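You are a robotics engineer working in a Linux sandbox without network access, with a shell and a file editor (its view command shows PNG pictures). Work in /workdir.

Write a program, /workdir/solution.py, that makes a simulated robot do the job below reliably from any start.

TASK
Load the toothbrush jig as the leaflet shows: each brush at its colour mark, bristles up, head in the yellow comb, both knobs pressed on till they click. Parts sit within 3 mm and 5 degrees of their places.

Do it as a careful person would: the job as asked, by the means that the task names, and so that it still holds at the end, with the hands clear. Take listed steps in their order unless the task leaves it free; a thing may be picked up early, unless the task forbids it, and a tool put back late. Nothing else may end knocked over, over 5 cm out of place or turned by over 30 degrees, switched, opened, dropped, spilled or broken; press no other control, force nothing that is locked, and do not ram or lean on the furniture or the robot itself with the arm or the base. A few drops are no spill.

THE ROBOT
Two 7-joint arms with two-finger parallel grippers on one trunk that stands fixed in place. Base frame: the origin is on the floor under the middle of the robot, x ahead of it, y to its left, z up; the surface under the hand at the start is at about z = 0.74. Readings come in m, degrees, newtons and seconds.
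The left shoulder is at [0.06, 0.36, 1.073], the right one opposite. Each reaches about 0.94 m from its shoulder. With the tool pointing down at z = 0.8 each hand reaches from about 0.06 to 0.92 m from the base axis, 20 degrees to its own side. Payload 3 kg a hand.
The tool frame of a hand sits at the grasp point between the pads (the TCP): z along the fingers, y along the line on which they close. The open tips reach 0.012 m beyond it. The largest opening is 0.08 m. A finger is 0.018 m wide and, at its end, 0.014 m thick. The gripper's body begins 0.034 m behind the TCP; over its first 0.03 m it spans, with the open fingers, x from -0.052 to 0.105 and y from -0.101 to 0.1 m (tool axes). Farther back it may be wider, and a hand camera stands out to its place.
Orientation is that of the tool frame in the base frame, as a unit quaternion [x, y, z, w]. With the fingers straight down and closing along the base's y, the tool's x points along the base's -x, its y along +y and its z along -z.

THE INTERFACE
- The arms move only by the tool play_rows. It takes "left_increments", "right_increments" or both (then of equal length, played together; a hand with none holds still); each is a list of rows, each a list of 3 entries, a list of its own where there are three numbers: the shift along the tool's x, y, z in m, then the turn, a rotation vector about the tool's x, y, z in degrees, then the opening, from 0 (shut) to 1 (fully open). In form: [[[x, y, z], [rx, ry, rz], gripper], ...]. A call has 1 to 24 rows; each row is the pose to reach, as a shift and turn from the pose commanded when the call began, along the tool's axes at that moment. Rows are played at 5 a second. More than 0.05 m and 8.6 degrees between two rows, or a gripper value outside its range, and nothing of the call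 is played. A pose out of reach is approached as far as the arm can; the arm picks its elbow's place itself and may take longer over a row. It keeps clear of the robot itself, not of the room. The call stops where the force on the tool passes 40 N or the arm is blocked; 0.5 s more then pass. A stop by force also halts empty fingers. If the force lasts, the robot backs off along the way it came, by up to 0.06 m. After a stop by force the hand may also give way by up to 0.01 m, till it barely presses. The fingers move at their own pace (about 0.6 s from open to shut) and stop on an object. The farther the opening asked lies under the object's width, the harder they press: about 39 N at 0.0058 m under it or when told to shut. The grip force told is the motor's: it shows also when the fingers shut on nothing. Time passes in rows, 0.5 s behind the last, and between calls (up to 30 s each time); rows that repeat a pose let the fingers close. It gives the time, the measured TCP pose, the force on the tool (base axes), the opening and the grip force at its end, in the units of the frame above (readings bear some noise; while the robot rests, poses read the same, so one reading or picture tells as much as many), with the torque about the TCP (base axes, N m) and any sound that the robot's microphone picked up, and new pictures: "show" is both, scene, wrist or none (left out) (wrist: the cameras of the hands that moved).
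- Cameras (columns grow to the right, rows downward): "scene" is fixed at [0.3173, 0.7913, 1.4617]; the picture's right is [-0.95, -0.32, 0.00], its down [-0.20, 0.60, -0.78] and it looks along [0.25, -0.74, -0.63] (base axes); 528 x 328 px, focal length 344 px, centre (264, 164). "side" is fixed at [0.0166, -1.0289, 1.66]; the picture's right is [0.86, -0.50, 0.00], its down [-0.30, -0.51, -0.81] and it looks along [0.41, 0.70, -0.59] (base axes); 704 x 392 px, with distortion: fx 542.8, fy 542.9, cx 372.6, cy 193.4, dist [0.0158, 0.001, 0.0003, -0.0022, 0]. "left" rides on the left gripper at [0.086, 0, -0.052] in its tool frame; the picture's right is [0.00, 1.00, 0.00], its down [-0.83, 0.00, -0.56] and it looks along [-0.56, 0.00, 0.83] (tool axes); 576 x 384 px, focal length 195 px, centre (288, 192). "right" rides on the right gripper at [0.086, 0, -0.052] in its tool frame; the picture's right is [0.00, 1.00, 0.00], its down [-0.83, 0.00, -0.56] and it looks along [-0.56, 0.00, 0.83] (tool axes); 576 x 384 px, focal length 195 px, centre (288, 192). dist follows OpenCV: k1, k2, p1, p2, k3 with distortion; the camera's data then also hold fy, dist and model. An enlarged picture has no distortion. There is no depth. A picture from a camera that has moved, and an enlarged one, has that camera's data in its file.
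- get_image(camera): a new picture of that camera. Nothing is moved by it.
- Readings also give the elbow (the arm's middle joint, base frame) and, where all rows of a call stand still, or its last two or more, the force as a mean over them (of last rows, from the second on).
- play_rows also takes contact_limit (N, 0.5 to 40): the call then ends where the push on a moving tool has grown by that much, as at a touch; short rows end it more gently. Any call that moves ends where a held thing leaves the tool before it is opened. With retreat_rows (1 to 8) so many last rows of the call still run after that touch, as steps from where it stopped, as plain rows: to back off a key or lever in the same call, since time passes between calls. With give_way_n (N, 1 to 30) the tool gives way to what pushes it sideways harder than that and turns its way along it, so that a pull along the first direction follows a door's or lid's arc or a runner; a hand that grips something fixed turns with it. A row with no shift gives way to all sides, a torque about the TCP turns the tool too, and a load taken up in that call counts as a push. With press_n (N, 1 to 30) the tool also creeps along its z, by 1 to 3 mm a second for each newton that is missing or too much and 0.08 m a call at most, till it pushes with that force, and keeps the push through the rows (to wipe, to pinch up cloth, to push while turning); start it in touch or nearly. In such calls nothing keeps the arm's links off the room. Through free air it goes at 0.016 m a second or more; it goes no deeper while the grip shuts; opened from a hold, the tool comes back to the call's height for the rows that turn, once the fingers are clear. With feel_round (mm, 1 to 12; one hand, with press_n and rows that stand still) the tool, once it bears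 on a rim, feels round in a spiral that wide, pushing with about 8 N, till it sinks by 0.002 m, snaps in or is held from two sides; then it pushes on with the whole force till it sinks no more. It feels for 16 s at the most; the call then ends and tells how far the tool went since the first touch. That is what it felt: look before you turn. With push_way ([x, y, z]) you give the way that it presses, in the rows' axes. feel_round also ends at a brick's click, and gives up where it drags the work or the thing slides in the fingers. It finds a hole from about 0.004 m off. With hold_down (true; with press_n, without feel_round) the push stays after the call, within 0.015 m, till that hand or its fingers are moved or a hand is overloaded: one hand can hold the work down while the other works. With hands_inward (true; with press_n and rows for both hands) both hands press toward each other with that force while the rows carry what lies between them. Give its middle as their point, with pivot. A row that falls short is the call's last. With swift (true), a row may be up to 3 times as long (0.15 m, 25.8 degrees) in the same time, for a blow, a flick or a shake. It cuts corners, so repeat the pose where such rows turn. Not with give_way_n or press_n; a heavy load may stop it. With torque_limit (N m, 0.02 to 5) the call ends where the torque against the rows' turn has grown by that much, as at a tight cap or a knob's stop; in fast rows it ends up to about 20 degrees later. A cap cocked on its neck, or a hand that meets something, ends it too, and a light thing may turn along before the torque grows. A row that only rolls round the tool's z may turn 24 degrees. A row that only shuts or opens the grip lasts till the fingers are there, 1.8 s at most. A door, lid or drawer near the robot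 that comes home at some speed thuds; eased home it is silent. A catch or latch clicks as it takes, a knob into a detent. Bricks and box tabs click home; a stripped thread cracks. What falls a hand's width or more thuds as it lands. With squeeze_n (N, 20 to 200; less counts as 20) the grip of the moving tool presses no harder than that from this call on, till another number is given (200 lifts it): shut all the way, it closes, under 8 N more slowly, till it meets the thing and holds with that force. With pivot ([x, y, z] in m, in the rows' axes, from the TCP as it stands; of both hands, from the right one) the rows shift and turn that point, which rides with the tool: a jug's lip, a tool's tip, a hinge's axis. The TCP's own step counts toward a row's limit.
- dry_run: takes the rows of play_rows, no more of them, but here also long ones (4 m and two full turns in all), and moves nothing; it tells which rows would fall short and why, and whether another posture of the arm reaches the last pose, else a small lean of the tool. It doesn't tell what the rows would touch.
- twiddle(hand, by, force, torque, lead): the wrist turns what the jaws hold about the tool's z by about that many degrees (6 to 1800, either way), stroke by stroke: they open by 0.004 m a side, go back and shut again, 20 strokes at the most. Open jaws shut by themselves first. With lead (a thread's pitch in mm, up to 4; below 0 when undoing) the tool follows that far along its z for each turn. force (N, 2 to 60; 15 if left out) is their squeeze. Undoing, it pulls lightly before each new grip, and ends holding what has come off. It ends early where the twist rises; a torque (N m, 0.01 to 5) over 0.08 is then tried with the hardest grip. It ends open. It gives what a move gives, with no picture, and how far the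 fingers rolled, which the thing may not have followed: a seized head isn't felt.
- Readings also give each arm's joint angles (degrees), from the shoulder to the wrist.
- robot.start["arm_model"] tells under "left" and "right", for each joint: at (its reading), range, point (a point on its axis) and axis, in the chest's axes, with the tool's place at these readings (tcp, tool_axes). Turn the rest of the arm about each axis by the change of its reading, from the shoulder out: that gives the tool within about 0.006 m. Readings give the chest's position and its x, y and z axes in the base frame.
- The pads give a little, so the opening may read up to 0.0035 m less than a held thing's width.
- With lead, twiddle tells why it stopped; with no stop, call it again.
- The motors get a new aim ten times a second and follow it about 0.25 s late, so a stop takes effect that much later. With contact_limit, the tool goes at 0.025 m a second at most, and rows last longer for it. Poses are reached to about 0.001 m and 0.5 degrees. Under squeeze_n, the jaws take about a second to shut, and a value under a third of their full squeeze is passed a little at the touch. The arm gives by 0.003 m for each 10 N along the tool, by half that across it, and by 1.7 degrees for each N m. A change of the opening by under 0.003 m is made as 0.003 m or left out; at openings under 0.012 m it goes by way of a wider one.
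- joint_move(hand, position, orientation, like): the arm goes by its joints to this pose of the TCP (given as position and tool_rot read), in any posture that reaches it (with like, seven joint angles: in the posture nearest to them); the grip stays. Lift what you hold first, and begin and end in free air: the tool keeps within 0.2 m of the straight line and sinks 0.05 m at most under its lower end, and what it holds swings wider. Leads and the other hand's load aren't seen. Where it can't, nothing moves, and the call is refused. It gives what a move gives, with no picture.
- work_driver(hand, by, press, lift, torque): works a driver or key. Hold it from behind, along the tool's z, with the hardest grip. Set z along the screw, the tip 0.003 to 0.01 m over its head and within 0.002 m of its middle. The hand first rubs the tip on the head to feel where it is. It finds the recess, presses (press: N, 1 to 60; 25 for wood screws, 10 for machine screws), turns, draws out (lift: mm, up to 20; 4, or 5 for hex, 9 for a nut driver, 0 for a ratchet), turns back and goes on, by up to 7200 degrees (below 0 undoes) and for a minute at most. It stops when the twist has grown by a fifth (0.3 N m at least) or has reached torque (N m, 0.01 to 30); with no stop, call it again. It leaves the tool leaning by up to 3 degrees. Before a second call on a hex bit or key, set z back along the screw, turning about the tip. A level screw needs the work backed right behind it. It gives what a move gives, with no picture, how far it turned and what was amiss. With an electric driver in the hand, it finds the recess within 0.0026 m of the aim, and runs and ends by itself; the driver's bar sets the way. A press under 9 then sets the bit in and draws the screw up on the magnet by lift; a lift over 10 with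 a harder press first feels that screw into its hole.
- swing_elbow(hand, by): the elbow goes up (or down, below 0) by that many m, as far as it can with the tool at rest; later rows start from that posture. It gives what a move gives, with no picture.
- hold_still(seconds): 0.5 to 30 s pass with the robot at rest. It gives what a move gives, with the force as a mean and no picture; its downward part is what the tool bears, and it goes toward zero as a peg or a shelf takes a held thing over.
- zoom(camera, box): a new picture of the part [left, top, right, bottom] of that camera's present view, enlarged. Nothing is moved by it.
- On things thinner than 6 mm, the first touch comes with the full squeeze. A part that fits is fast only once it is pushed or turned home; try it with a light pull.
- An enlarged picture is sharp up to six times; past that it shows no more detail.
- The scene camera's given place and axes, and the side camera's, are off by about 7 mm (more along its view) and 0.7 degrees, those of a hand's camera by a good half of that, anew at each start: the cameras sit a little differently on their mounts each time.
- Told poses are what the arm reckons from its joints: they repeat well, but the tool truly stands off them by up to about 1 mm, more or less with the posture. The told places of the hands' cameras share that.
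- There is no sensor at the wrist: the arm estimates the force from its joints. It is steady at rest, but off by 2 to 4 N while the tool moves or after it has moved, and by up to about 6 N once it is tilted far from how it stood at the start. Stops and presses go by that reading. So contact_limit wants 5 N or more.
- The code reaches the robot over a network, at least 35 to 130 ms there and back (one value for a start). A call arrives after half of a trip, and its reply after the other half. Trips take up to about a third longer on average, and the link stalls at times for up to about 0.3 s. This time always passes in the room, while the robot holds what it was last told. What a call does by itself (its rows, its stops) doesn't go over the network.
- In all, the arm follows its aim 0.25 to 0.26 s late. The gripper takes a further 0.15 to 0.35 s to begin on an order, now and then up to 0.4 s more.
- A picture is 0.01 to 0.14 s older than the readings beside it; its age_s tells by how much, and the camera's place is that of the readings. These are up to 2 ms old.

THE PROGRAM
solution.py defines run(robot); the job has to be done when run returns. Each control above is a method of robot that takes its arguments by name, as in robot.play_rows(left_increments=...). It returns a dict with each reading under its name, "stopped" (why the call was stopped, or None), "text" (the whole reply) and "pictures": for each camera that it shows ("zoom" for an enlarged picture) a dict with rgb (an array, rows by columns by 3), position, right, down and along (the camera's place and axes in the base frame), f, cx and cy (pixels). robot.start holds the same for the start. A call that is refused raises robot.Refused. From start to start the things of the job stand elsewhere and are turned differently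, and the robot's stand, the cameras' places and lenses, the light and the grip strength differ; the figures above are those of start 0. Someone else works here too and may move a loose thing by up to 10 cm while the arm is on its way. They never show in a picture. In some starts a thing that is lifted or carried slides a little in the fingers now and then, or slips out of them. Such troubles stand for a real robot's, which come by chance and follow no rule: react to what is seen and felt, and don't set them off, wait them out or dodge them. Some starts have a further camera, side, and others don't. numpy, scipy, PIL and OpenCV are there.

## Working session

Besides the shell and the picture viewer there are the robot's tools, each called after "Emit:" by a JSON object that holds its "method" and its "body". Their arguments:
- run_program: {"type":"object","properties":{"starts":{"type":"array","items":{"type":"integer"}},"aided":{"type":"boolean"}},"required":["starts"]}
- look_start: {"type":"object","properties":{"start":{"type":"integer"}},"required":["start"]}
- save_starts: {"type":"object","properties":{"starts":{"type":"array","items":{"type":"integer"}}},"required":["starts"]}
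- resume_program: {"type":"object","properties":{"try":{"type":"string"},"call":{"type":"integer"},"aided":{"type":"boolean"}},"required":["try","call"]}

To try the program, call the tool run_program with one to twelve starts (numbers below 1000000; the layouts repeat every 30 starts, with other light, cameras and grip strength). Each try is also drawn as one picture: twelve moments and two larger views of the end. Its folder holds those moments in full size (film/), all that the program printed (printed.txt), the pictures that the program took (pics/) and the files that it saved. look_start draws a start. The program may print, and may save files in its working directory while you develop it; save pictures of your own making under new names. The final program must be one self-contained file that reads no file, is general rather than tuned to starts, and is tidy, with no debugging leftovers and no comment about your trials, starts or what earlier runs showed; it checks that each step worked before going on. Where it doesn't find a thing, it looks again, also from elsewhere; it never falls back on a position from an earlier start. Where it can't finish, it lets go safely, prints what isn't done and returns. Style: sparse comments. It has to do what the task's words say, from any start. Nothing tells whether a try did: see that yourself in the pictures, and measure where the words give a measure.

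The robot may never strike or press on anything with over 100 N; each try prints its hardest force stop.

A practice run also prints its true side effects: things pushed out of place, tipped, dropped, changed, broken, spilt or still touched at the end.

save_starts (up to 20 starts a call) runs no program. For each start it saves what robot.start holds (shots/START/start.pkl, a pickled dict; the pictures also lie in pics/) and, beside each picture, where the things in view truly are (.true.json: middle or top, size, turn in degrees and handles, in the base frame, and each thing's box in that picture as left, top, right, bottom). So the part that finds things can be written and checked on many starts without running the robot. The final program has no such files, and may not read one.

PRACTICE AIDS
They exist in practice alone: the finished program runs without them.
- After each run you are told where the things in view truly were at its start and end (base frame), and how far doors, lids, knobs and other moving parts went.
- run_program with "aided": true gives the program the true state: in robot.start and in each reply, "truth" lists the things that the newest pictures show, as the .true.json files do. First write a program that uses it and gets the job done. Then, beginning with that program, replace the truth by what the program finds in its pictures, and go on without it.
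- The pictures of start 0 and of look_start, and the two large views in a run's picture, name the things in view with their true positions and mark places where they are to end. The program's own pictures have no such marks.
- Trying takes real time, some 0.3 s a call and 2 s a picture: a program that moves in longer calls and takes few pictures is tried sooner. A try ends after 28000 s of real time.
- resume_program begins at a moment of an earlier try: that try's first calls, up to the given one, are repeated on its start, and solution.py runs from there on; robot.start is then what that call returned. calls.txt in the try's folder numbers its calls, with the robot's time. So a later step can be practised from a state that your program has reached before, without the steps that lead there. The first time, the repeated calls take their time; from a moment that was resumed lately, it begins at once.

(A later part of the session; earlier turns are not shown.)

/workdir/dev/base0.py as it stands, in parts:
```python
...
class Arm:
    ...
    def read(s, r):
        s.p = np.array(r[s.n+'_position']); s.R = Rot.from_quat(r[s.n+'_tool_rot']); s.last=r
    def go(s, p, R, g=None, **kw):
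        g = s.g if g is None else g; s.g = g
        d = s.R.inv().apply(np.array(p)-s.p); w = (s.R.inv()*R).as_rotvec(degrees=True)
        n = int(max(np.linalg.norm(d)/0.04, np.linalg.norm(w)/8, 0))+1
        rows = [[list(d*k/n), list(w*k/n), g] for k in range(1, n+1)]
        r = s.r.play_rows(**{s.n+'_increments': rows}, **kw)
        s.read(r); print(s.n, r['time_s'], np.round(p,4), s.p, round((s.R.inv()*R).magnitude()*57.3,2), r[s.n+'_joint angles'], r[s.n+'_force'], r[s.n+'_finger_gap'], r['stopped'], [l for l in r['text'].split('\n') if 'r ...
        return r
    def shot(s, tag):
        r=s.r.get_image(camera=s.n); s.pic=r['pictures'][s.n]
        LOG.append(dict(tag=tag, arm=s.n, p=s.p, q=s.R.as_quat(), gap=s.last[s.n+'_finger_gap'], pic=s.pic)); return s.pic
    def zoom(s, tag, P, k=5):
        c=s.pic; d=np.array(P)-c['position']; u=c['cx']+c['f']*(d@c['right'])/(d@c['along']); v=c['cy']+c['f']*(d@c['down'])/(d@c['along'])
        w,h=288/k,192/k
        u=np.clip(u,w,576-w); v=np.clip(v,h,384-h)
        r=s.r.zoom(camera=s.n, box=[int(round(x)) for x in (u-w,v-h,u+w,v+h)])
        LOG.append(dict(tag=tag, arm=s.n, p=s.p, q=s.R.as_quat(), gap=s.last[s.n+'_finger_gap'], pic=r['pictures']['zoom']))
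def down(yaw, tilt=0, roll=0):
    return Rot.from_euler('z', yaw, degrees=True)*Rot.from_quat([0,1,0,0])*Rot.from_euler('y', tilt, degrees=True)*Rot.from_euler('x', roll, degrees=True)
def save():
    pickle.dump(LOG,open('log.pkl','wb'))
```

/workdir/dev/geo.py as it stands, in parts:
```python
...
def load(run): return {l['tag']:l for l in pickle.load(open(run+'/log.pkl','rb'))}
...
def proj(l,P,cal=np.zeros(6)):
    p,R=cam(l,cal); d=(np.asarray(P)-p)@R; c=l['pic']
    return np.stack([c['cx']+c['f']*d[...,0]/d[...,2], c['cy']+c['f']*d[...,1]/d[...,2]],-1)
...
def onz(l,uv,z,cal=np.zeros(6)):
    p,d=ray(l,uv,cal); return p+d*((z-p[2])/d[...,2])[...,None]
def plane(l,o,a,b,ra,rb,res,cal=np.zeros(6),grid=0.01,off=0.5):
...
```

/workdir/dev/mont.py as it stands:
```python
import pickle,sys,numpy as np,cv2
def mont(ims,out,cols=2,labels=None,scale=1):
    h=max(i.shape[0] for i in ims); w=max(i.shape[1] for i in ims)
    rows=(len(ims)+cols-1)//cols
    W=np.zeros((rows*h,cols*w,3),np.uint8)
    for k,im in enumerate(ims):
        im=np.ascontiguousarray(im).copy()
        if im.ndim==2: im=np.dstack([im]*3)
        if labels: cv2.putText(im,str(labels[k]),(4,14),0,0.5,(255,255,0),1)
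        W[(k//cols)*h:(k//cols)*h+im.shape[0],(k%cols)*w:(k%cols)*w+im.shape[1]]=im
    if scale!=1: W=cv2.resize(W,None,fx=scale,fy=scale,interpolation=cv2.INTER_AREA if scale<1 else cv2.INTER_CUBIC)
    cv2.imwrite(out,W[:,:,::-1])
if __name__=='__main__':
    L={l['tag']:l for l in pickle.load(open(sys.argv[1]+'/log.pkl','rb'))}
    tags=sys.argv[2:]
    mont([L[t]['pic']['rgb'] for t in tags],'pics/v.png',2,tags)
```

View /workdir/pics/v.png

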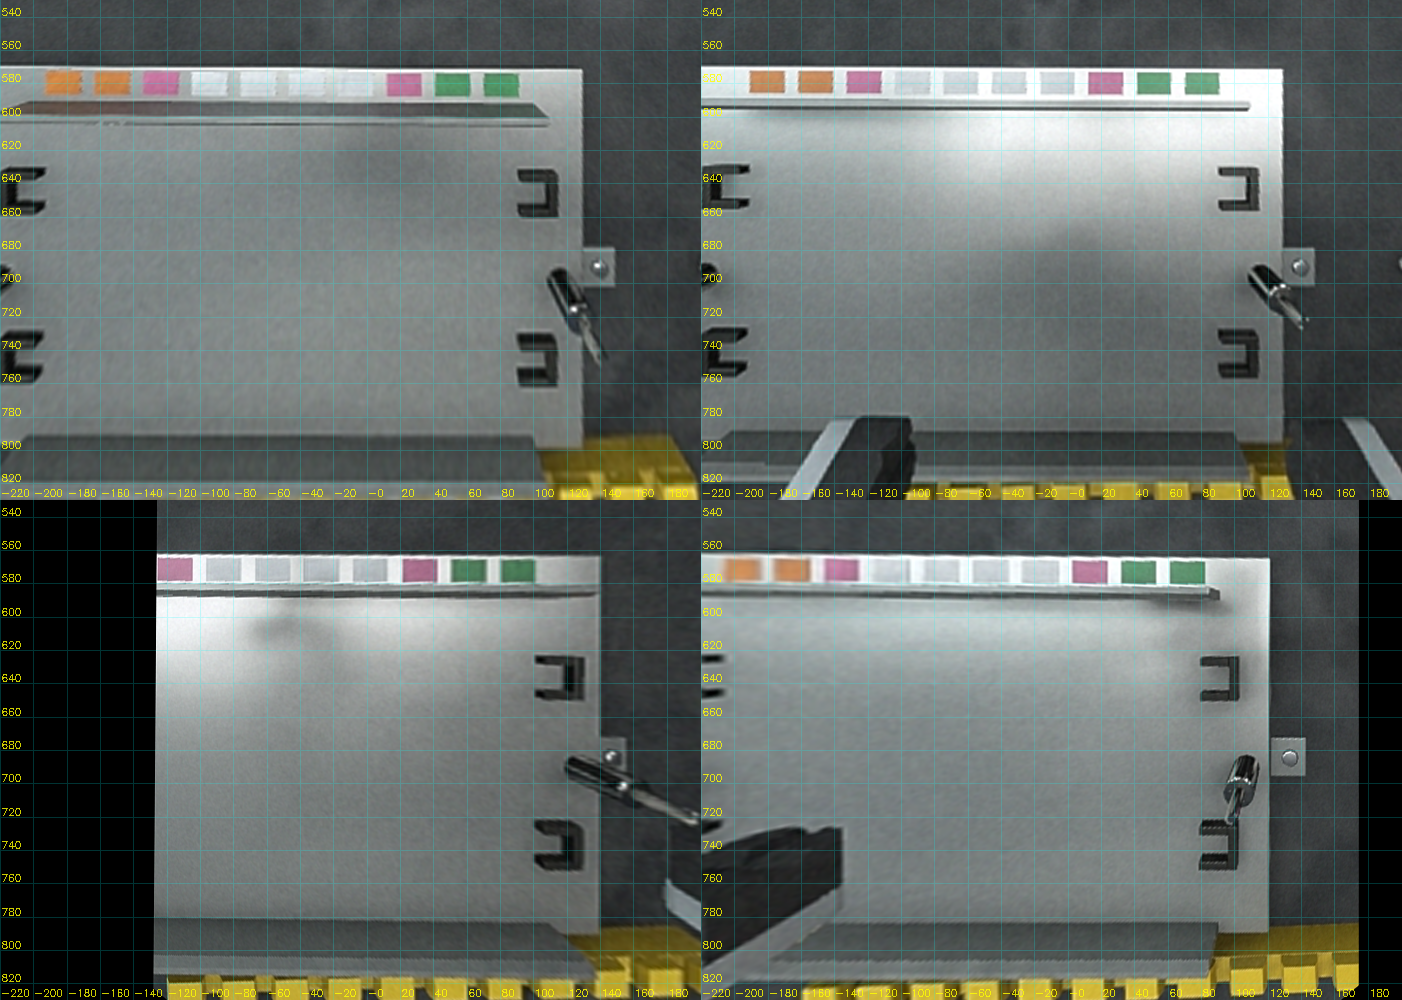

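```bash
cd /workdir; cat > dev/cal1.py <<'EOF'
import sys; sys.path.insert(0,'/workdir/dev')
from geo import *
from scipy.optimize import least_squares
L=load('runs/006_start0')
obs=[]
for t,l in L.items():
    if not t.startswith('jig'): continue
    res=0.0004
    im=plane(l,[0,0,0.746],[0,1,0],[1,0,0],(-0.23,0.12),(0.55,0.6),res,grid=0)
    hsv=cv2.cvtColor(im,cv2.COLOR_RGB2HSV)
    f=im.astype(float); ch=f.max(2)-f.min(2)
    m=(ch>40).astype(np.uint8)
    n,lab,st,cen=cv2.connectedComponentsWithStats(m)
    for k in range(1,n):
        w,h=st[k,2]*res,st[k,3]*res
        if 0.019<w<0.024 and 0.012<h<0.0165:
            mk=cv2.dilate((lab==k).astype(np.uint8),np.ones((7,7)))>0
            half=np.median(ch[lab==k])/2
            ys,xs=np.nonzero(mk&(ch>half))
            P=np.array([0.55+ys.mean()*res,-0.23+xs.mean()*res,0.746])
            i=int(round((P[1]+0.184)/0.029))
            obs.append((t,i,proj(l,P),P,(np.ptp(xs)+1)*res,(np.ptp(ys)+1)*res))
for o in obs[:8]: print(o)
def f(x):
    cal=x[:6]; cx,cy,cz,yaw,pitch=x[6:]
    r=[]
    for t,i,uv,P,_,_ in obs:
        Q=np.array([cx-np.sin(yaw)*(i-4.5)*pitch,cy+np.cos(yaw)*(i-4.5)*pitch,cz])
        r+=list((onz(L[t],uv,cz,cal)-Q)[:2]*1000)
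    return np.array(r)
s=least_squares(f,[0,0,0,0,0,0,0.57,-0.05,0.746,0,0.029],x_scale=0.001,loss='soft_l1',f_scale=0.3)
print(s.x[:3]*1000,np.degrees(s.x[3:6]),s.x[6:]); r=f(s.x).reshape(-1,2)
print(np.sqrt(np.diag(np.linalg.inv(s.jac.T@s.jac)))*0.3*1000)
for t in sorted(set(o[0] for o in obs)):
    m=[o[0]==t for o in obs]; print(t,sum(m),r[m].mean(0).round(2),r[m].std(0).round(2))
np.save('dev/cal0.npy',s.x[:6])
EOF
python3 dev/cal1.py
```

```text
('jig0', 0, array([130.10957596, 122.41109079]), array([ 0.57950586, -0.18237297,  0.746     ]), np.float64(0.0212), np.float64(0.014))
('jig0', 1, array([153.17373843, 122.50555751]), array([ 0.57957521, -0.15307272,  0.746     ]), np.float64(0.0216), np.float64(0.014))
('jig0', 2, array([176.11721227, 122.63473171]), array([ 0.57968791, -0.12391906,  0.746     ]), np.float64(0.0212), np.float64(0.014400000000000001))
('jig0', 7, array([290.81447157, 123.59828154]), array([0.5806489 , 0.02222376, 0.746     ]), np.float64(0.0212), np.float64(0.014))
('jig0', 8, array([313.45492037, 123.73613598]), array([0.58077397, 0.0511756 , 0.746     ]), np.float64(0.0212), np.float64(0.014))
('jig0', 9, array([336.55549175, 123.97649198]), array([0.58102628, 0.0807619 , 0.746     ]), np.float64(0.0216), np.float64(0.014400000000000001))
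('jig0lp', 9, array([79.72611193, 15.93528487]), array([0.58166256, 0.08093881, 0.746     ]), np.float64(0.0212), np.float64(0.013600000000000001))
('jig0rp', 0, array([167.24474593,  15.15301469]), array([ 0.58078904, -0.18239342,  0.746     ]), np.float64(0.0216), np.float64(0.012400000000000001))
[-1.43353884 -3.17007634 -5.13226896] [ 0.56415742  0.25679027 -0.22464944] [ 5.72545909e-01 -5.08355013e-02  7.49519710e-01  5.86495399e-04
  2.90171683e-02]
[0.40903727 0.38081653 0.70786787 0.89491061 1.55313589 1.23257365
 0.14852486 0.16415876 0.524844   1.39573014 0.04714681]
jig0 6 [-0.42 -0.17] [0.13 0.13]
jig0lp 1 [0.4  0.12] [0. 0.]
jig0ml 3 [-0.13  0.08] [0.05 0.02]
jig0mr 4 [-0.09 -0.21] [0.06 0.62]
jig0rp 3 [ 0.71 -0.09] [0.05 0.02]
jig1 4 [0.07 0.14] [0.04 0.05]
jig1ml 3 [-0.05  0.12] [0.07 0.07]
jig1mr 3 [-0.08  0.14] [0.04 0.11]
jig2 2 [0.1  0.04] [0.11 0.02]
jig2ml 2 [-0.19 -0.38] [0.06 0.04]
jig2mr 2 [-0.14 -0.17] [0.01 0.01]
jig3 6 [-0.09 -0.51] [0.21 0.13]
jig3lp 1 [ 0.49 -0.22] [0. 0.]
jig3ml 3 [-0.05  0.25] [0.05 0.04]
jig3mr 1 [0.08 0.39] [0. 0.]
jig3rp 2 [ 1.61 -1.  ] [1.3  1.14]
jig4 2 [0.11 0.83] [0.06 0.24]
jig4lp 1 [-0.03  0.33] [0. 0.]
jig4ml 3 [-0.04  0.21] [0.04 0.05]
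jig5 4 [ 0.4  -0.14] [0.02 0.24]
jig5ml 2 [ 0.58 -0.12] [0.01 0.08]
jig5mr 4 [-0.14  0.39] [0.02 0.13]
jig5rp 3 [ 0.02 -0.21] [0.04 0.04]
```

```bash
cd /workdir; cat dev/base0.py > solution.py; cat >> solution.py <<'EOF'
def run(robot):
    L = Arm(robot,'left'); R=Arm(robot,'right')
    R.go([0.40,-0.45,1.04], down(0))
    def S(tag,p,R_,Z):
        L.go(p,R_); robot.hold_still(seconds=0.5); L.shot(tag)
        for nm,P,k in Z: L.zoom(tag+nm,P,k)
    post=[0.688,0.117,0.78]; s1=[0.635,0.10,0.752]; s2=[0.735,0.10,0.752]
    S('a',[0.715,0.11,0.87],down(0),[('s1',s1,4),('post',post,3),('s2',s2,4),('w',[0.585,0.1,0.755],3),('w2',[0.78,0.1,0.76],4)])
    S('b',[0.64,0.125,0.84],down(0,-15),[('s1',s1,3),('post',post,3),('s2',s2,5),('w2',[0.78,0.1,0.76],4)])
    S('c',[0.685,0.13,0.85],down(-90,-10),[('s1',s1,4),('post',post,3),('s2',s2,4),('w',[0.585,0.09,0.755],4),('w2',[0.78,0.09,0.76],4)])
    S('d',[0.685,0.08,0.85],down(90,0),[('s1',s1,4),('post',post,3),('s2',s2,4),('w',[0.585,0.09,0.755],4),('w2',[0.78,0.09,0.76],4)])
    S('e',[0.60,0.19,0.83],down(-90,-15),[('w',[0.585,0.09,0.755],5),('s1',s1,5)])
    S('f',[0.76,0.19,0.84],down(-90,-15),[('w2',[0.78,0.09,0.76],5),('s2',s2,5),('neck',[0.8,0.189,0.75],5)])
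    L.go([0.66,0.3,0.9],down(0))
    B=[0.676,0.297,0.75]
    S('g',[0.76,0.297,0.86],down(0),[('b0',[0.679,0.25,0.75],2.5),('b1',[0.673,0.345,0.75],2.5)])
    S('h',[0.62,0.297,0.785],down(0,-25),[('b0',[0.679,0.25,0.75],3),('b1',[0.673,0.345,0.75],3),('o0',[0.748,0.36,0.75],4),('o1',[0.756,0.26,0.75],4)])
    L.go([0.55,0.2,0.85],down(0))
    S('i',[0.48,0.10,0.86],down(-9),[('c0',[0.405,0.11,0.75],3)])
    S('j',[0.345,0.12,0.79],down(-9,-20),[('c0',[0.405,0.11,0.75],3)])
    L.go([0.5,0.1,0.9],down(0))
    S('k',[0.68,0.0,0.9],down(0),[])
    for g in (1,0.5,0.25,0.1,0.0):
        L.go(L.p,L.R,g); r=robot.hold_still(seconds=0.8); L.read(r); L.shot(f'fing{g}')
        L.zoom(f'fingz{g}',L.p,2.5 if g>0.4 else 4)
    L.go([0.60,0.0,0.9],down(0),0.25); robot.hold_still(seconds=0.8)
    R.go([0.50,-0.22,0.88],down(90,-35)); R.shot('other'); R.zoom('otherz',L.p,5)
    save()
EOF
```

```text
(no output)
```

Emit:
{"method": "run_program", "body": {"starts": [0], "aided": true}}

```text
start 0: the program ran to its end; ended at 73 s after 94 calls; force stops 0; side effects: none; picture: runs/007_start0/film.png
truly, at the start (base frame, m): handle comb middle [0.387, -0.007, 0.753], turned -99.0 degrees; neck comb middle [0.804, 0.033, 0.753], turned 92.0 degrees; sample toothbrush middle [0.458, 0.307, 0.749], turned 116.0 degrees; sample toothbrush middle [0.477, -0.406, 0.749], turned -124.0 degrees; sample toothbrush middle [0.676, 0.297, 0.749], turned 94.0 degrees; sample toothbrush middle [0.596, -0.355, 0.749], turned 112.0 degrees; sample toothbrush middle [0.89, 0.305, 0.749], turned 14.0 degrees; sample toothbrush middle [0.713, -0.412, 0.749], turned -89.0 degrees; sample toothbrush middle [0.619, 0.36, 0.749], turned 94.0 degrees; sample toothbrush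 middle [0.841, -0.359, 0.749], turned 147.0 degrees; sample toothbrush middle [0.679, -0.346, 0.749], turned 92.0 degrees; sample toothbrush middle [0.752, 0.312, 0.749], turned -85.0 degrees; keeper bar middle [0.877, -0.05, 0.745], turned -90.0 degrees; push knob middle [0.565, 0.241, 0.749], turned 42.0 degrees; push knob middle [0.414, -0.242, 0.749], turned -73.0 degrees
truly, at the end (base frame, m): handle comb middle [0.387, -0.007, 0.753], turned -99.0 degrees; neck comb middle [0.804, 0.033, 0.753], turned 92.0 degrees; sample toothbrush middle [0.458, 0.307, 0.749], turned 116.0 degrees; sample toothbrush middle [0.477, -0.406, 0.749], turned -124.0 degrees; sample toothbrush middle [0.676, 0.297, 0.749], turned 94.0 degrees; sample toothbrush middle [0.596, -0.355, 0.749], turned 112.0 degrees; sample toothbrush middle [0.89, 0.305, 0.749], turned 14.0 degrees; sample toothbrush middle [0.713, -0.412, 0.749], turned -89.0 degrees; sample toothbrush middle [0.619, 0.36, 0.749], turned 94.0 degrees; sample toothbrush middle [0.841, -0.359, 0.749], turned 147.0 degrees; sample toothbrush middle [0.679, -0.346, 0.749], turned 92.0 degrees; sample toothbrush middle [0.752, 0.312, 0.749], turned -85.0 degrees; keeper bar middle [0.877, -0.05, 0.745], turned -90.0 degrees; push knob middle [0.565, 0.241, 0.749], turned 42.0 degrees; push knob middle [0.414, -0.242, 0.749], turned -73.0 degrees; toothbrush jig leaflet middle [1.014, -0.053, 0.873], turned -90.0 degrees
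ft 18.7 [0.685 0.08  0.85 ] [0.6849 0.0802 0.8501] 1.47 [-29.5, 84.8, 83.5, 89.6, -84.7, 83.5, -209.1] [-0.5, -1.3, 0.5] 0.08 None []
left 25.8 [0.6  0.19 0.83] [0.5994 0.1892 0.8308] 0.5 [-58.2, 74.4, 75.2, 120.5, -74.9, 57.0, -34.5] [1.1, -1.9, -0.2] 0.08 None []
left 29.1 [0.76 0.19 0.84] [0.7598 0.1899 0.8387] 0.26 [-37.7, 81.1, 74.8, 82.6, -66.9, 66.8, -51.5] [-0.4, -0.4, 0.8] 0.08 None []
left 33.7 [0.66 0.3  0.9 ] [0.6609 0.3006 0.9   ] 0.34 [-57.7, 56.0, 73.7, 111.0, -61.2, 65.1, 42.1] [0.1, 0.1, 0.9] 0.08 None []
left 35.0 [0.76  0.297 0.86 ] [0.7591 0.2975 0.8596] 0.41 [-40.4, 66.6, 65.2, 85.4, -62.5, 69.5, 34.6] [-0.5, 0.2, 1.1] 0.08 None []
left 38.6 [0.62  0.297 0.785] [0.6218 0.2963 0.7841] 0.18 [-56.9, 55.5, 56.9, 125.4, -109.1, 35.0, 78.7] [0.4, 0.6, 1.5] 0.08 None []
left 42.6 [0.55 0.2  0.85] [0.5489 0.2005 0.8508] 0.0 [-54.9, 51.3, 72.6, 129.2, -65.6, 54.8, 60.3] [0.3, 0.8, 0.1] 0.08 None []
left 44.0 [0.48 0.1  0.86] [0.4797 0.1004 0.8593] 0.26 [-45.8, 50.7, 76.1, 133.3, -66.3, 55.3, 66.1] [0.5, 0.3, -0.2] 0.08 None []
left 47.0 [0.345 0.12  0.79 ] [0.3448 0.1202 0.7905] 0.45 [-44.5, 42.6, 69.3, 156.6, -113.4, 43.5, 113.3] [1.6, -0.7, -0.2] 0.08 None []
left 50.0 [0.5 0.1 0.9] [0.5003 0.1003 0.8997] 0.47 [-47.7, 48.4, 80.4, 130.0, -59.4, 58.7, 69.7] [-1.8, 0.4, -3.2] 0.08 None []
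left 51.8 [0.68 0.   0.9 ] [6.8e-01 2.0e-04 9.0e-01] 0.43 [-12.6, 63.5, 64.8, 80.7, -58.1, 72.7, 56.9] [-0.8, 0.7, -0.4] 0.08 None []
left 53.9 [6.8e-01 2.0e-04 9.0e-01] [6.808e-01 5.000e-04 9.002e-01] 0.47 [-12.7, 63.4, 64.8, 80.9, -58.3, 72.4, 57.0] [-1.2, 0.3, -0.1] 0.08 None []
left 56.8 [6.808e-01 5.000e-04 9.002e-01] [6.808e-01 5.000e-04 9.002e-01] 0.0 [-12.7, 63.4, 64.8, 80.9, -58.3, 72.4, 57.0] [-1.2, 0.3, -0.1] 0.04 None []
left 59.7 [6.808e-01 5.000e-04 9.002e-01] [6.808e-01 5.000e-04 9.002e-01] 0.0 [-12.7, 63.4, 64.8, 80.9, -58.3, 72.4, 57.0] [-1.2, 0.3, -0.3] 0.02 None []
left 62.4 [6.808e-01 5.000e-04 9.002e-01] [6.808e-01 5.000e-04 9.002e-01] 0.0 [-12.7, 63.4, 64.8, 80.9, -58.3, 72.4, 57.0] [-1.5, 0.3, -0.1] 0.0081 None []
left 65.3 [6.808e-01 5.000e-04 9.002e-01] [6.808e-01 5.000e-04 9.002e-01] 0.0 [-12.7, 63.4, 64.8, 80.9, -58.3, 72.4, 57.0] [-1.4, 0.2, -0.1] 0.0 None []
left 68.2 [0.6 0.  0.9] [ 6.002e-01 -1.000e-04  8.998e-01] 0.41 [-21.0, 57.0, 68.7, 100.3, -58.8, 66.7, 66.4] [1.1, -0.1, 0.2] 0.02 None []
right 72.6 [ 0.5  -0.22  0.88] [ 0.5009 -0.2203  0.8791] 0.21 [45.7, 8.8, -35.5, 143.0, 65.6, 44.0, -134.0] [-1.6, 0.5, -1.0] 0.08 None []
```

```bash
cd /workdir; python3 - <<'EOF'
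import sys; sys.path.insert(0,'/workdir/dev')
from geo import *
L=load('runs/007_start0'); cal=np.load('dev/cal0.npy')
X,Y,Z=np.eye(3)
ims=[plane(L['as1'],[0,0,0.7495],Y,X,(0.075,0.135),(0.61,0.66),0.0001,cal,0.005),
plane(L['as1'],[0,0,0.7575],Y,X,(0.075,0.135),(0.61,0.66),0.0001,cal,0.005),
plane(L['bpost'],[0.688,0,0],Y,-Z,(0.085,0.145),(-0.82,-0.745),0.00015,cal,0.005),
plane(L['cpost'],[0,0.117,0],X,-Z,(0.66,0.72),(-0.82,-0.745),0.00015,cal,0.005),
]
mont(ims,'pics/v.png',2)
EOF
```

```text
(no output)
```

View /workdir/pics/v.png

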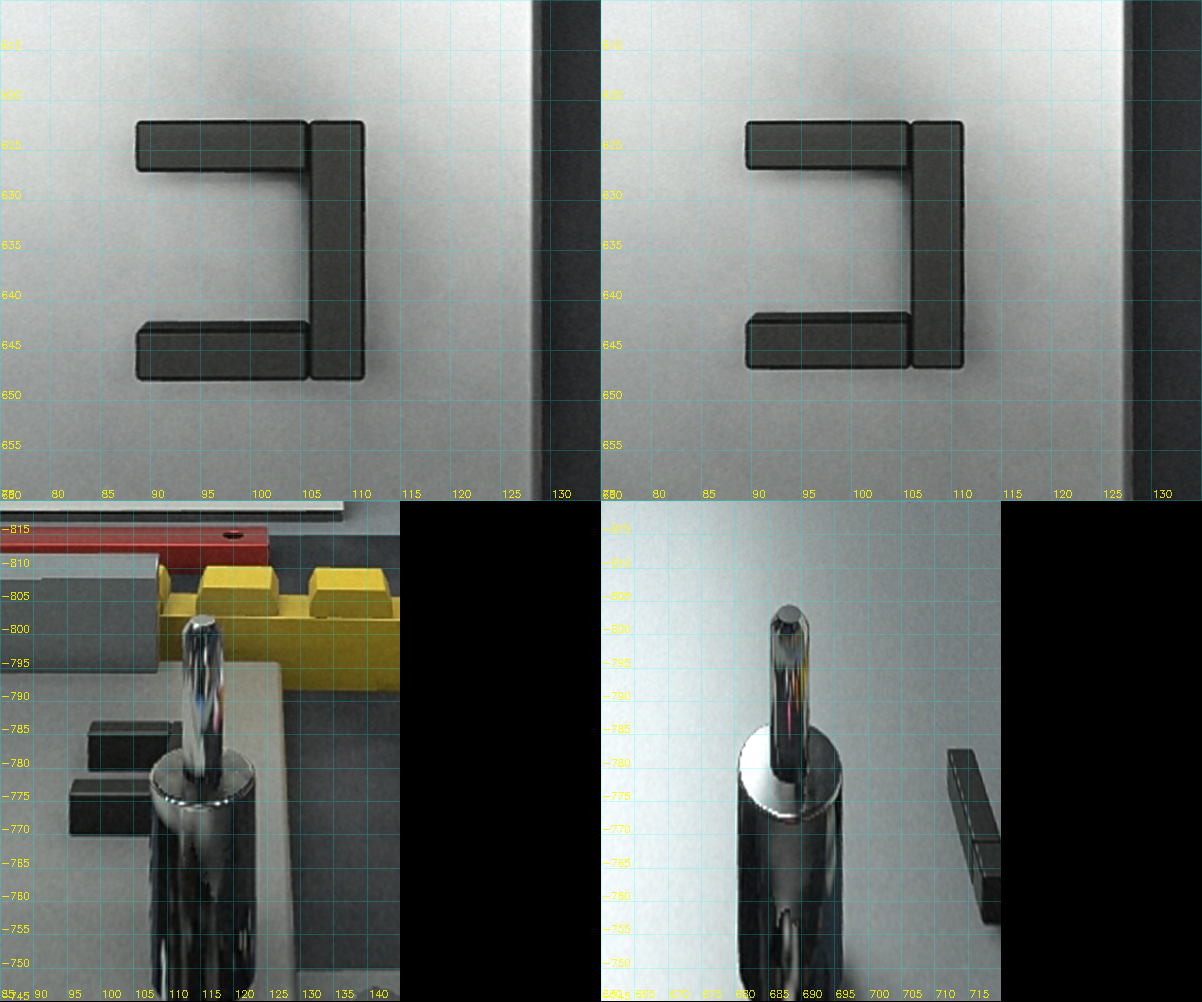

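```bash
cd /workdir; python3 - <<'EOF'
import sys; sys.path.insert(0,'/workdir/dev')
from geo import *
L=load('runs/007_start0'); cal=np.load('dev/cal0.npy')
X,Y,Z=np.eye(3)
def ax(y): y=np.radians(y); return np.array([np.cos(y),np.sin(y),0]),np.array([np.sin(y),-np.cos(y),0])
a,b=ax(94); o=np.array([0.676,0.297,0.])
def two(t0,t1,o,a,b,rb): 
    return np.hstack([plane(L[t0],o,a,b,(-0.1,0),rb,0.00015,cal,0.005),plane(L[t1],o,a,b,(0,0.1),rb,0.00015,cal,0.005)])
ims=[two('gb0','gb1',o+Z*0.745,a,b,(-0.015,0.015)), two('hb0','hb1',o,a,-Z,(-0.765,-0.735))]
a2,b2=ax(81); o2=np.array([0.387,-0.007,0])
ims.append(np.hstack([plane(L['ic0'],o2+Z*0.766,a2,b2,(0.06,0.16),(-0.015,0.015),0.00015,cal,0.005),plane(L['jc0'],o2-b2*0.007,a2,-Z,(0.06,0.16),(-0.767,-0.737),0.00015,cal,0.005)[:200]]))
ims.append(np.hstack([plane(L['ew'],[0,0.089,0],X,-Z,(0.56,0.66),(-0.775,-0.745),0.00015,cal,0.005)[:200],plane(L['fw2'],[0,0.089,0],X,-Z,(0.72,0.82),(-0.78,-0.75),0.00015,cal,0.005)[:200]]))
mont(ims,'pics/v.png',1)
EOF
python3 - <<'EOF'
import sys; sys.path.insert(0,'/workdir/dev')
from geo import *
L=load('/workdir/runs/007_start0')
T=['fing0.25','fingz0.25','other','otherz']
mont([L[t]['pic']['rgb'] for t in T],'/workdir/pics/v2.png',2,T)
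EOF
```

```text
(no output)
```

View /workdir/pics/v.png

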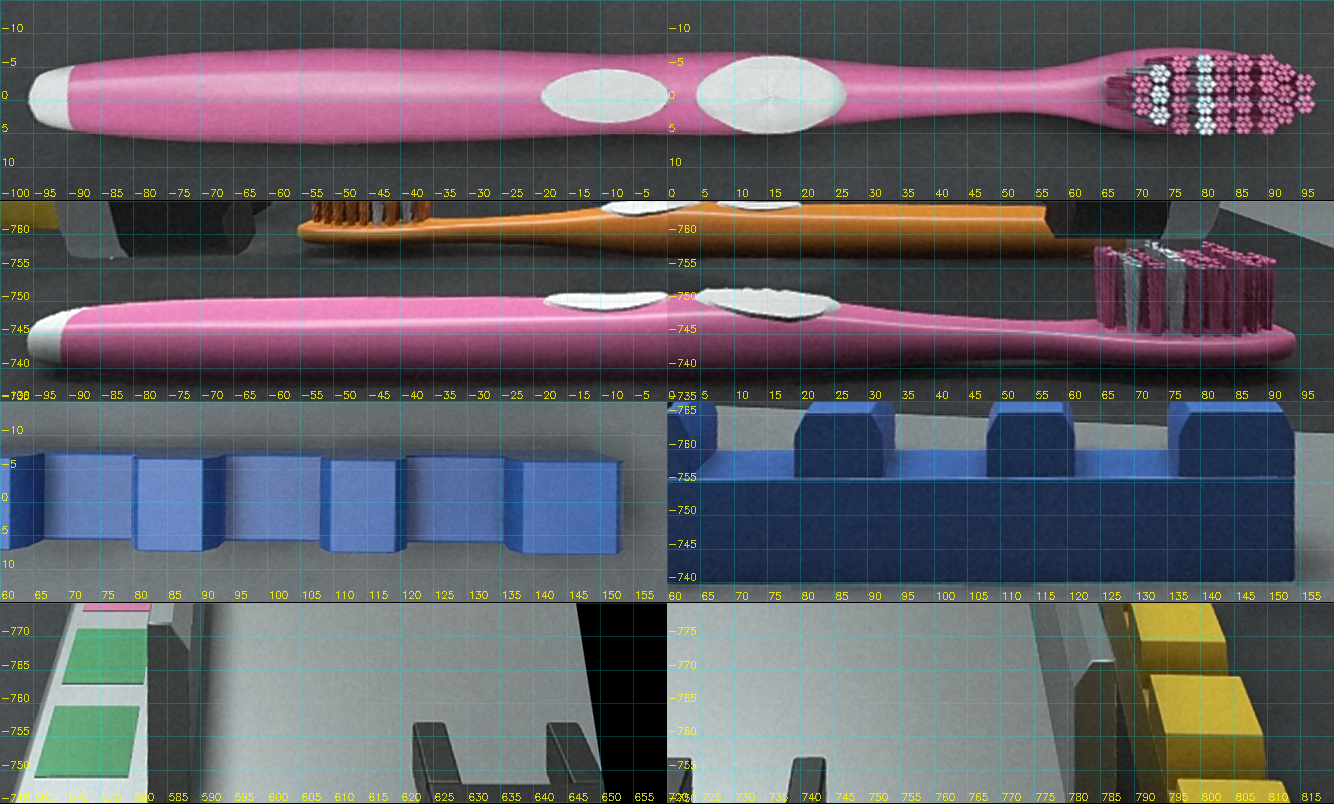

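View /workdir/pics/v2.png

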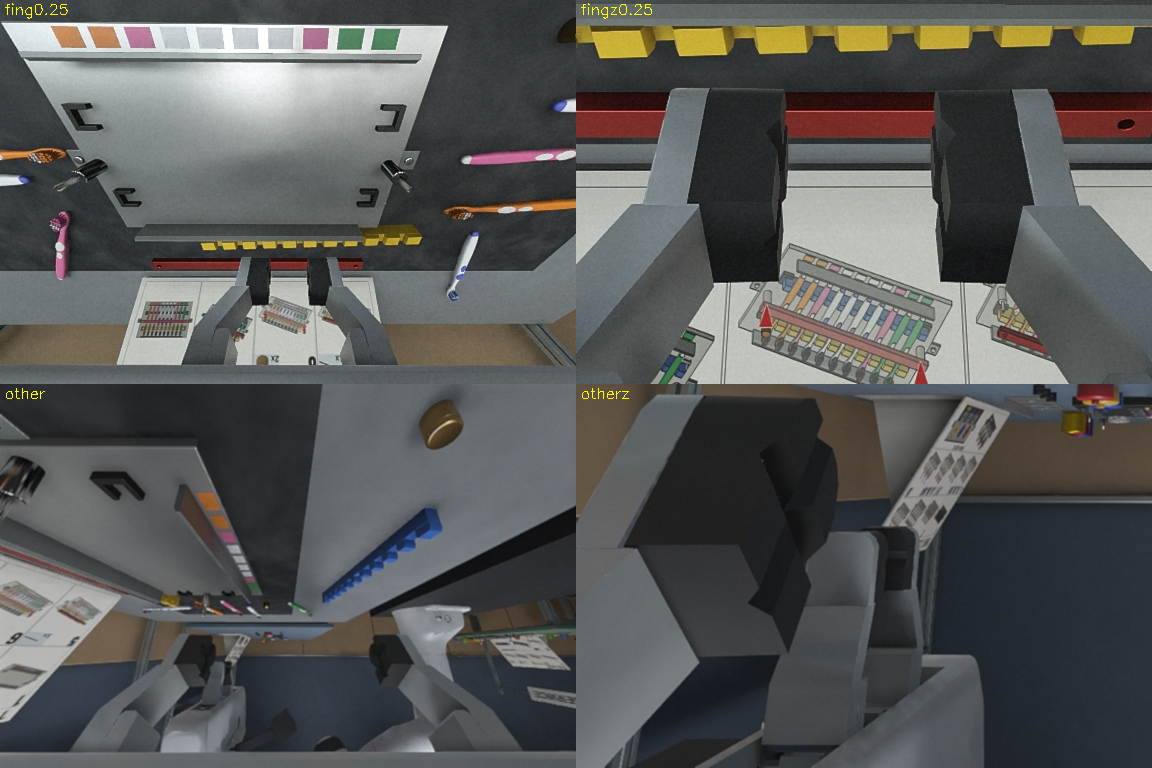

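```bash
cd /workdir; cat dev/base0.py > solution.py; cat >> solution.py <<'EOF'
def run(robot):
    np.set_printoptions(precision=2,suppress=True)
    L = Arm(robot,'left')
    cp,cR=L.p.copy(),L.R
    def cmd(p,R,extra=0,**kw):
        nonlocal cp,cR
        d = cR.inv().apply(np.array(p)-cp); w = (cR.inv()*R).as_rotvec(degrees=True)
        n = int(max(np.linalg.norm(d)/0.04, np.linalg.norm(w)/8, 0))+1
        rows = [[list(d*k/n), list(w*k/n), 1] for k in range(1, n+1)]
        rows+=[rows[-1]]*extra
        r=robot.play_rows(left_increments=rows,**kw); cp,cR=np.array(p),R
        return r
    def err(r,p,R,tag):
        L.read(r); e=(np.array(p)-L.p); w=(R*L.R.inv()).as_rotvec(degrees=True)
        print(tag,r['time_s'],e*1000,w,r['left_force'],r['left_moment']); return e,w
    for p,R in [([0.635,0.05,0.80],down(-90)),([0.735,0.05,0.82],down(-90)),([0.68,0.1,0.82],down(0))]:
        p=np.array(p)
        r=cmd(p,R); err(r,p,R,'move')
        for t in (0.5,0.5,2): e,w=err(robot.hold_still(seconds=t),p,R,' hold')
        for k in range(3):
            r=cmd(cp+e,Rot.from_rotvec(w,degrees=True)*cR,extra=2); e,w=err(r,p,R,' corr')
        for k in range(3):
            p=p+[0.0003,0,0]
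            r=cmd(cp+[0.0003,0,0],cR,extra=2); e,w=err(r,p,R,' +.3mm')
        for k in range(3):
            R=Rot.from_euler('z',0.15,degrees=True)*R
            r=cmd(cp,Rot.from_euler('z',0.15,degrees=True)*cR,extra=2); e,w=err(r,p,R,' +.15deg')
        p=p-[0,0,0.02]
        r=cmd(cp-[0,0,0.02],cR,extra=2); e,w=err(r,p,R,' down')
        p=p+[0,0,0.02]
        r=cmd(cp+[0,0,0.02],cR,extra=2); e,w=err(r,p,R,' up')
    print(robot.dry_run(left_increments=[[[-0.1,0,0],[0,0,0],1],[[-0.2,0,0],[0,0,0],1]]))
EOF
```

```text
(no output)
```

Emit:
{"method": "run_program", "body": {"starts": [0], "aided": true}}

```text
start 0: the program ran to its end; ended at 62 s after 46 calls; force stops 1, the hardest at 40 N; side effects: none; picture: runs/008_start0/film.png
truly, at the start (base frame, m): handle comb middle [0.387, -0.007, 0.753], turned -99.0 degrees; neck comb middle [0.804, 0.033, 0.753], turned 92.0 degrees; sample toothbrush middle [0.458, 0.307, 0.749], turned 116.0 degrees; sample toothbrush middle [0.477, -0.406, 0.749], turned -124.0 degrees; sample toothbrush middle [0.676, 0.297, 0.749], turned 94.0 degrees; sample toothbrush middle [0.596, -0.355, 0.749], turned 112.0 degrees; sample toothbrush middle [0.89, 0.305, 0.749], turned 14.0 degrees; sample toothbrush middle [0.713, -0.412, 0.749], turned -89.0 degrees; sample toothbrush middle [0.619, 0.36, 0.749], turned 94.0 degrees; sample toothbrush middle [0.841, -0.359, 0.749], turned 147.0 degrees; sample toothbrush middle [0.679, -0.346, 0.749], turned 92.0 degrees; sample toothbrush middle [0.752, 0.312, 0.749], turned -85.0 degrees; keeper bar middle [0.877, -0.05, 0.745], turned -90.0 degrees; push knob middle [0.565, 0.241, 0.749], turned 42.0 degrees; push knob middle [0.414, -0.242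, 0.749], turned -73.0 degrees
truly, at the end (base frame, m): handle comb middle [0.387, -0.007, 0.753], turned -99.0 degrees; neck comb middle [0.804, 0.033, 0.753], turned 92.0 degrees; sample toothbrush middle [0.458, 0.307, 0.749], turned 116.0 degrees; sample toothbrush middle [0.477, -0.406, 0.749], turned -124.0 degrees; sample toothbrush middle [0.676, 0.297, 0.749], turned 94.0 degrees; sample toothbrush middle [0.596, -0.355, 0.749], turned 112.0 degrees; sample toothbrush middle [0.89, 0.305, 0.749], turned 14.0 degrees; sample toothbrush middle [0.713, -0.412, 0.749], turned -89.0 degrees; sample toothbrush middle [0.619, 0.36, 0.749], turned 94.0 degrees; sample toothbrush middle [0.841, -0.359, 0.749], turned 147.0 degrees; sample toothbrush middle [0.679, -0.346, 0.749], turned 92.0 degrees; sample toothbrush middle [0.752, 0.312, 0.749], turned -85.0 degrees; keeper bar middle [0.877, -0.05, 0.745], turned -90.0 degrees; push knob middle [0.565, 0.241, 0.749], turned 42.0 degrees; push knob middle [0.414, -0.242, 0.749], turned -73.0 degrees; toothbrush jig leaflet middle [1.014, -0.053, 0.873], turned -90.0 degrees
'row 2 (row 2: the arm is stretched; short by 0.057 m and 0.0 degrees; no clear posture reaches the last pose from here)', 'truth': [{'name': 'handle comb', 'centre': [0.387, -0.007, 0.753], 'size': [0.312, 0.014, 0.026], 'yaw': -99.0, 'tilt': 0, 'foot_top_z': [0.74, 0.766]}, {'name': 'neck comb', 'centre': [0.804, 0.033, 0.753], 'size': [0.312, 0.014, 0.026], 'yaw': 92.0, 'tilt': 0, 'foot_top_z': [0.74, 0.766]}, {'name': 'sample toothbrush', 'centre': [0.458, 0.307, 0.749], 'size': [0.186, 0.014, 0.018], 'yaw': 116.0, 'tilt': 0, 'foot_top_z': [0.74, 0.758]}, {'name': 'sample toothbrush', 'centre': [0.477, -0.406, 0.749], 'size': [0.186, 0.014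, 0.018], 'yaw': -124.0, 'tilt': 0, 'foot_top_z': [0.74, 0.758]}, {'name': 'sample toothbrush', 'centre': [0.676, 0.297, 0.749], 'size': [0.186, 0.014, 0.018], 'yaw': 94.0, 'tilt': 0, 'foot_top_z': [0.74, 0.758]}, {'name': 'sample toothbrush', 'centre': [0.596, -0.355, 0.749], 'size': [0.186, 0.014, 0.018], 'yaw': 112.0, 'tilt': 0, 'foot_top_z': [0.74, 0.758]}, {'name': 'sample toothbrush', 'centre': [0.89, 0.305, 0.749], 'size': [0.186, 0.014, 0.018], 'yaw': 14.0, 'tilt': 0, 'foot_top_z': [0.74, 0.758]}, {'name': 'sample toothbrush', 'centre': [0.713, -0.412, 0.749], 'size': [0.186, 0.014, 0.018], 'yaw': -89.0, 'tilt': 0, 'foot_top_z': [0.74, 0.758]}, {'name': 'sample toothbrush', 'centre': [0.619, 0.36, 0.749], 'size': [0.186, 0.014, 0.018], 'yaw': 94.0, 'tilt': 0, 'foot_top_z': [0.74, 0.758]}, {'name': 'sample toothbrush', 'centre': [0.841, -0.359, 0.749], 'size': [0.186, 0.014, 0.018], 'yaw': 147.0, 'tilt': 0, 'foot_top_z': [0.74, 0.758]}, {'name': 'sample toothbrush', 'centre': [0.679, -0.346, 0.749], 'size': [0.186, 0.014, 0.018], 'yaw': 92.0, 'tilt': 0, 'foot_top_z': [0.74, 0.758]}, {'name': 'sample toothbrush', 'centre': [0.752, 0.312, 0.749], 'size': [0.186, 0.014, 0.018], 'yaw': -85.0, 'tilt': 0, 'foot_top_z': [0.74, 0.758]}, {'name': 'keeper bar', 'centre': [0.877, -0.05, 0.745], 'size': [0.356, 0.018, 0.01], 'yaw': -90.0, 'tilt': 0, 'foot_top_z': [0.74, 0.75]}, {'name': 'push knob', 'centre': [0.565, 0.241, 0.749], 'size': [0.018, 0.018, 0.018], 'yaw': 42.0, 'tilt': 0, 'foot_top_z': [0.74, 0.758]}, {'name': 'push knob', 'centre': [0.414, -0.242, 0.749], 'size': [0.018, 0.018, 0.018], 'yaw': -73.0, 'tilt': 0, 'foot_top_z': [0.74, 0.758]}, {'name': 'toothbrush jig leaflet', 'centre': [1.014, -0.053, 0.873], 'size': [0.42, 0.193, 0.265], 'yaw': -90.0, 'tilt': 0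, 'foot_top_z': [0.74, 1.005]}], 'pictures': {}}
```

```bash
cd /workdir; d=$(ls -d runs/* | tail -1); head -32 $d/printed.txt | cut -c1-400
```

```text
move 3.0 [-0.1  0.1 -0.3] [ 0.08 -0.08  0.16] [-1.6, 0.7, 0.2] [-0.07, -0.39, 0.01]
 hold 4.1 [ 0.   0.  -0.2] [0.16 0.   0.  ] [-1.4, 0.7, -0.3] [-0.14, -0.36, 0.0]
 hold 5.2 [ 0.   0.  -0.2] [0.16 0.   0.  ] [-1.5, 0.7, -0.3] [-0.14, -0.36, -0.01]
 hold 7.9 [ 0.   0.  -0.2] [0.16 0.   0.  ] [-1.4, 0.9, -0.1] [-0.18, -0.36, -0.02]
 corr 9.1 [ 0.   0.  -0.2] [0.16 0.   0.  ] [-1.5, 0.7, -0.4] [-0.15, -0.34, 0.0]
 corr 10.3 [0.2 0.5 0.9] [-0.32 -0.16  0.  ] [-0.5, 0.6, 0.2] [-0.08, -0.32, 0.03]
 corr 11.5 [-0.8 -0.1 -0.2] [ 0.08 -0.08  0.  ] [-1.1, 0.0, -0.4] [-0.01, -0.29, -0.08]
 +.3mm 12.7 [-0.5 -0.1 -0.1] [ 0.08 -0.08  0.  ] [-0.9, 0.1, -0.4] [-0.05, -0.26, -0.07]
 +.3mm 14.0 [-0.2 -0.1 -0.1] [ 0.08 -0.08  0.  ] [-1.1, -0.1, -0.5] [-0.01, -0.28, -0.07]
 +.3mm 15.2 [ 0.1 -0.1 -0.1] [ 0.08 -0.08  0.  ] [-1.1, 0.2, -0.3] [-0.06, -0.28, -0.07]
 +.15deg 16.4 [ 0.1 -0.1 -0.1] [ 0.08 -0.08  0.15] [-1.1, 0.2, -0.5] [-0.03, -0.28, -0.08]
 +.15deg 17.6 [ 0.1 -0.1 -0.1] [ 0.08 -0.08  0.3 ] [-0.7, 0.1, -0.5] [-0.02, -0.24, -0.07]
 +.15deg 18.8 [-0.4 -0.4 -0.3] [ 0.16  0.   -0.04] [-1.2, -0.5, -0.2] [0.08, -0.31, -0.18]
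 down 19.9 [-0.6 -0.1 -9.2] [ 0.08 -0.24  0.05] [0.9, 0.5, 4.3] [0.08, -0.08, -0.05]
 up 21.1 [-0.7 -0.2 -8.9] [ 0.08  0.08 -0.04] [-1.5, -0.3, -0.1] [0.07, -0.33, 0.01]
move 22.3 [-0.4  0.3 -8. ] [ 0.08 -0.41  0.16] [-1.7, -0.9, -0.2] [0.1, -0.37, -0.12]
 hold 23.4 [-0.1  0.3 -7.8] [ 0.08 -0.24  0.  ] [-1.4, -0.8, 0.2] [0.17, -0.26, 0.01]
 hold 24.6 [ 0.   0.3 -7.8] [ 0.08 -0.24  0.  ] [-1.3, -0.7, 0.1] [0.16, -0.25, 0.01]
 hold 27.2 [ 0.   0.3 -7.8] [ 0.08 -0.24  0.  ] [-1.4, -0.7, 0.1] [0.17, -0.26, 0.02]
 corr 28.4 [-0.2  0.1 -0.1] [ 0.08 -0.24  0.  ] [-1.7, -0.8, 1.6] [-0.06, -0.44, 0.05]
 corr 29.6 [ 0.   0.1 -0.1] [-0.08  0.24  0.  ] [-1.7, -0.5, 1.6] [0.07, -0.4, 0.06]
 corr 30.8 [-0.1  0.1  0.1] [ 0.08 -0.24  0.  ] [-1.9, -0.5, 1.4] [0.11, -0.42, 0.05]
 +.3mm 32.0 [0.2 0.1 0. ] [ 0.08 -0.24  0.  ] [-1.8, -0.6, 1.4] [0.11, -0.4, 0.03]
 +.3mm 33.3 [-0.3 -0.2 -0.1] [ 0.08 -0.24  0.  ] [-2.3, -1.2, 1.6] [0.22, -0.59, 0.09]
 +.3mm 34.5 [-0.1 -0.2 -0.1] [ 0.08 -0.24  0.  ] [-2.4, -1.4, 1.3] [0.25, -0.58, 0.1]
 +.15deg 35.7 [-0.1 -0.2 -0.1] [ 0.08 -0.24  0.15] [-2.5, -1.2, 1.4] [0.21, -0.57, 0.08]
 +.15deg 36.9 [-0.1 -0.2 -0.1] [ 0.08 -0.24  0.3 ] [-2.3, -1.2, 1.2] [0.23, -0.57, 0.08]
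 +.15deg 38.1 [-0.1 -0.2 -0.2] [ 0.08 -0.24 -0.04] [-1.7, -1.1, 1.4] [0.3, -0.51, 0.1]
 down 39.4 [-0.  -0.3  0.3] [ 0.08 -0.24 -0.04] [-0.3, 0.9, 0.6] [-0.11, -0.37, -0.05]
 up 40.6 [-0.7  0.   0.2] [ 0.08 -0.24 -0.04] [0.0, -0.7, 0.5] [0.11, -0.23, -0.15]
move 43.6 [-0.7  0.9 -7.5] [ 0.34 -0.23 -0.34] [1.3, -0.7, -0.3] [0.08, -0.04, 0.0]
 hold 44.7 [-0.5  0.6 -8. ] [ 0.34 -0.23  0.  ] [1.7, -1.0, -0.7] [0.12, -0.04, -0.01]
```

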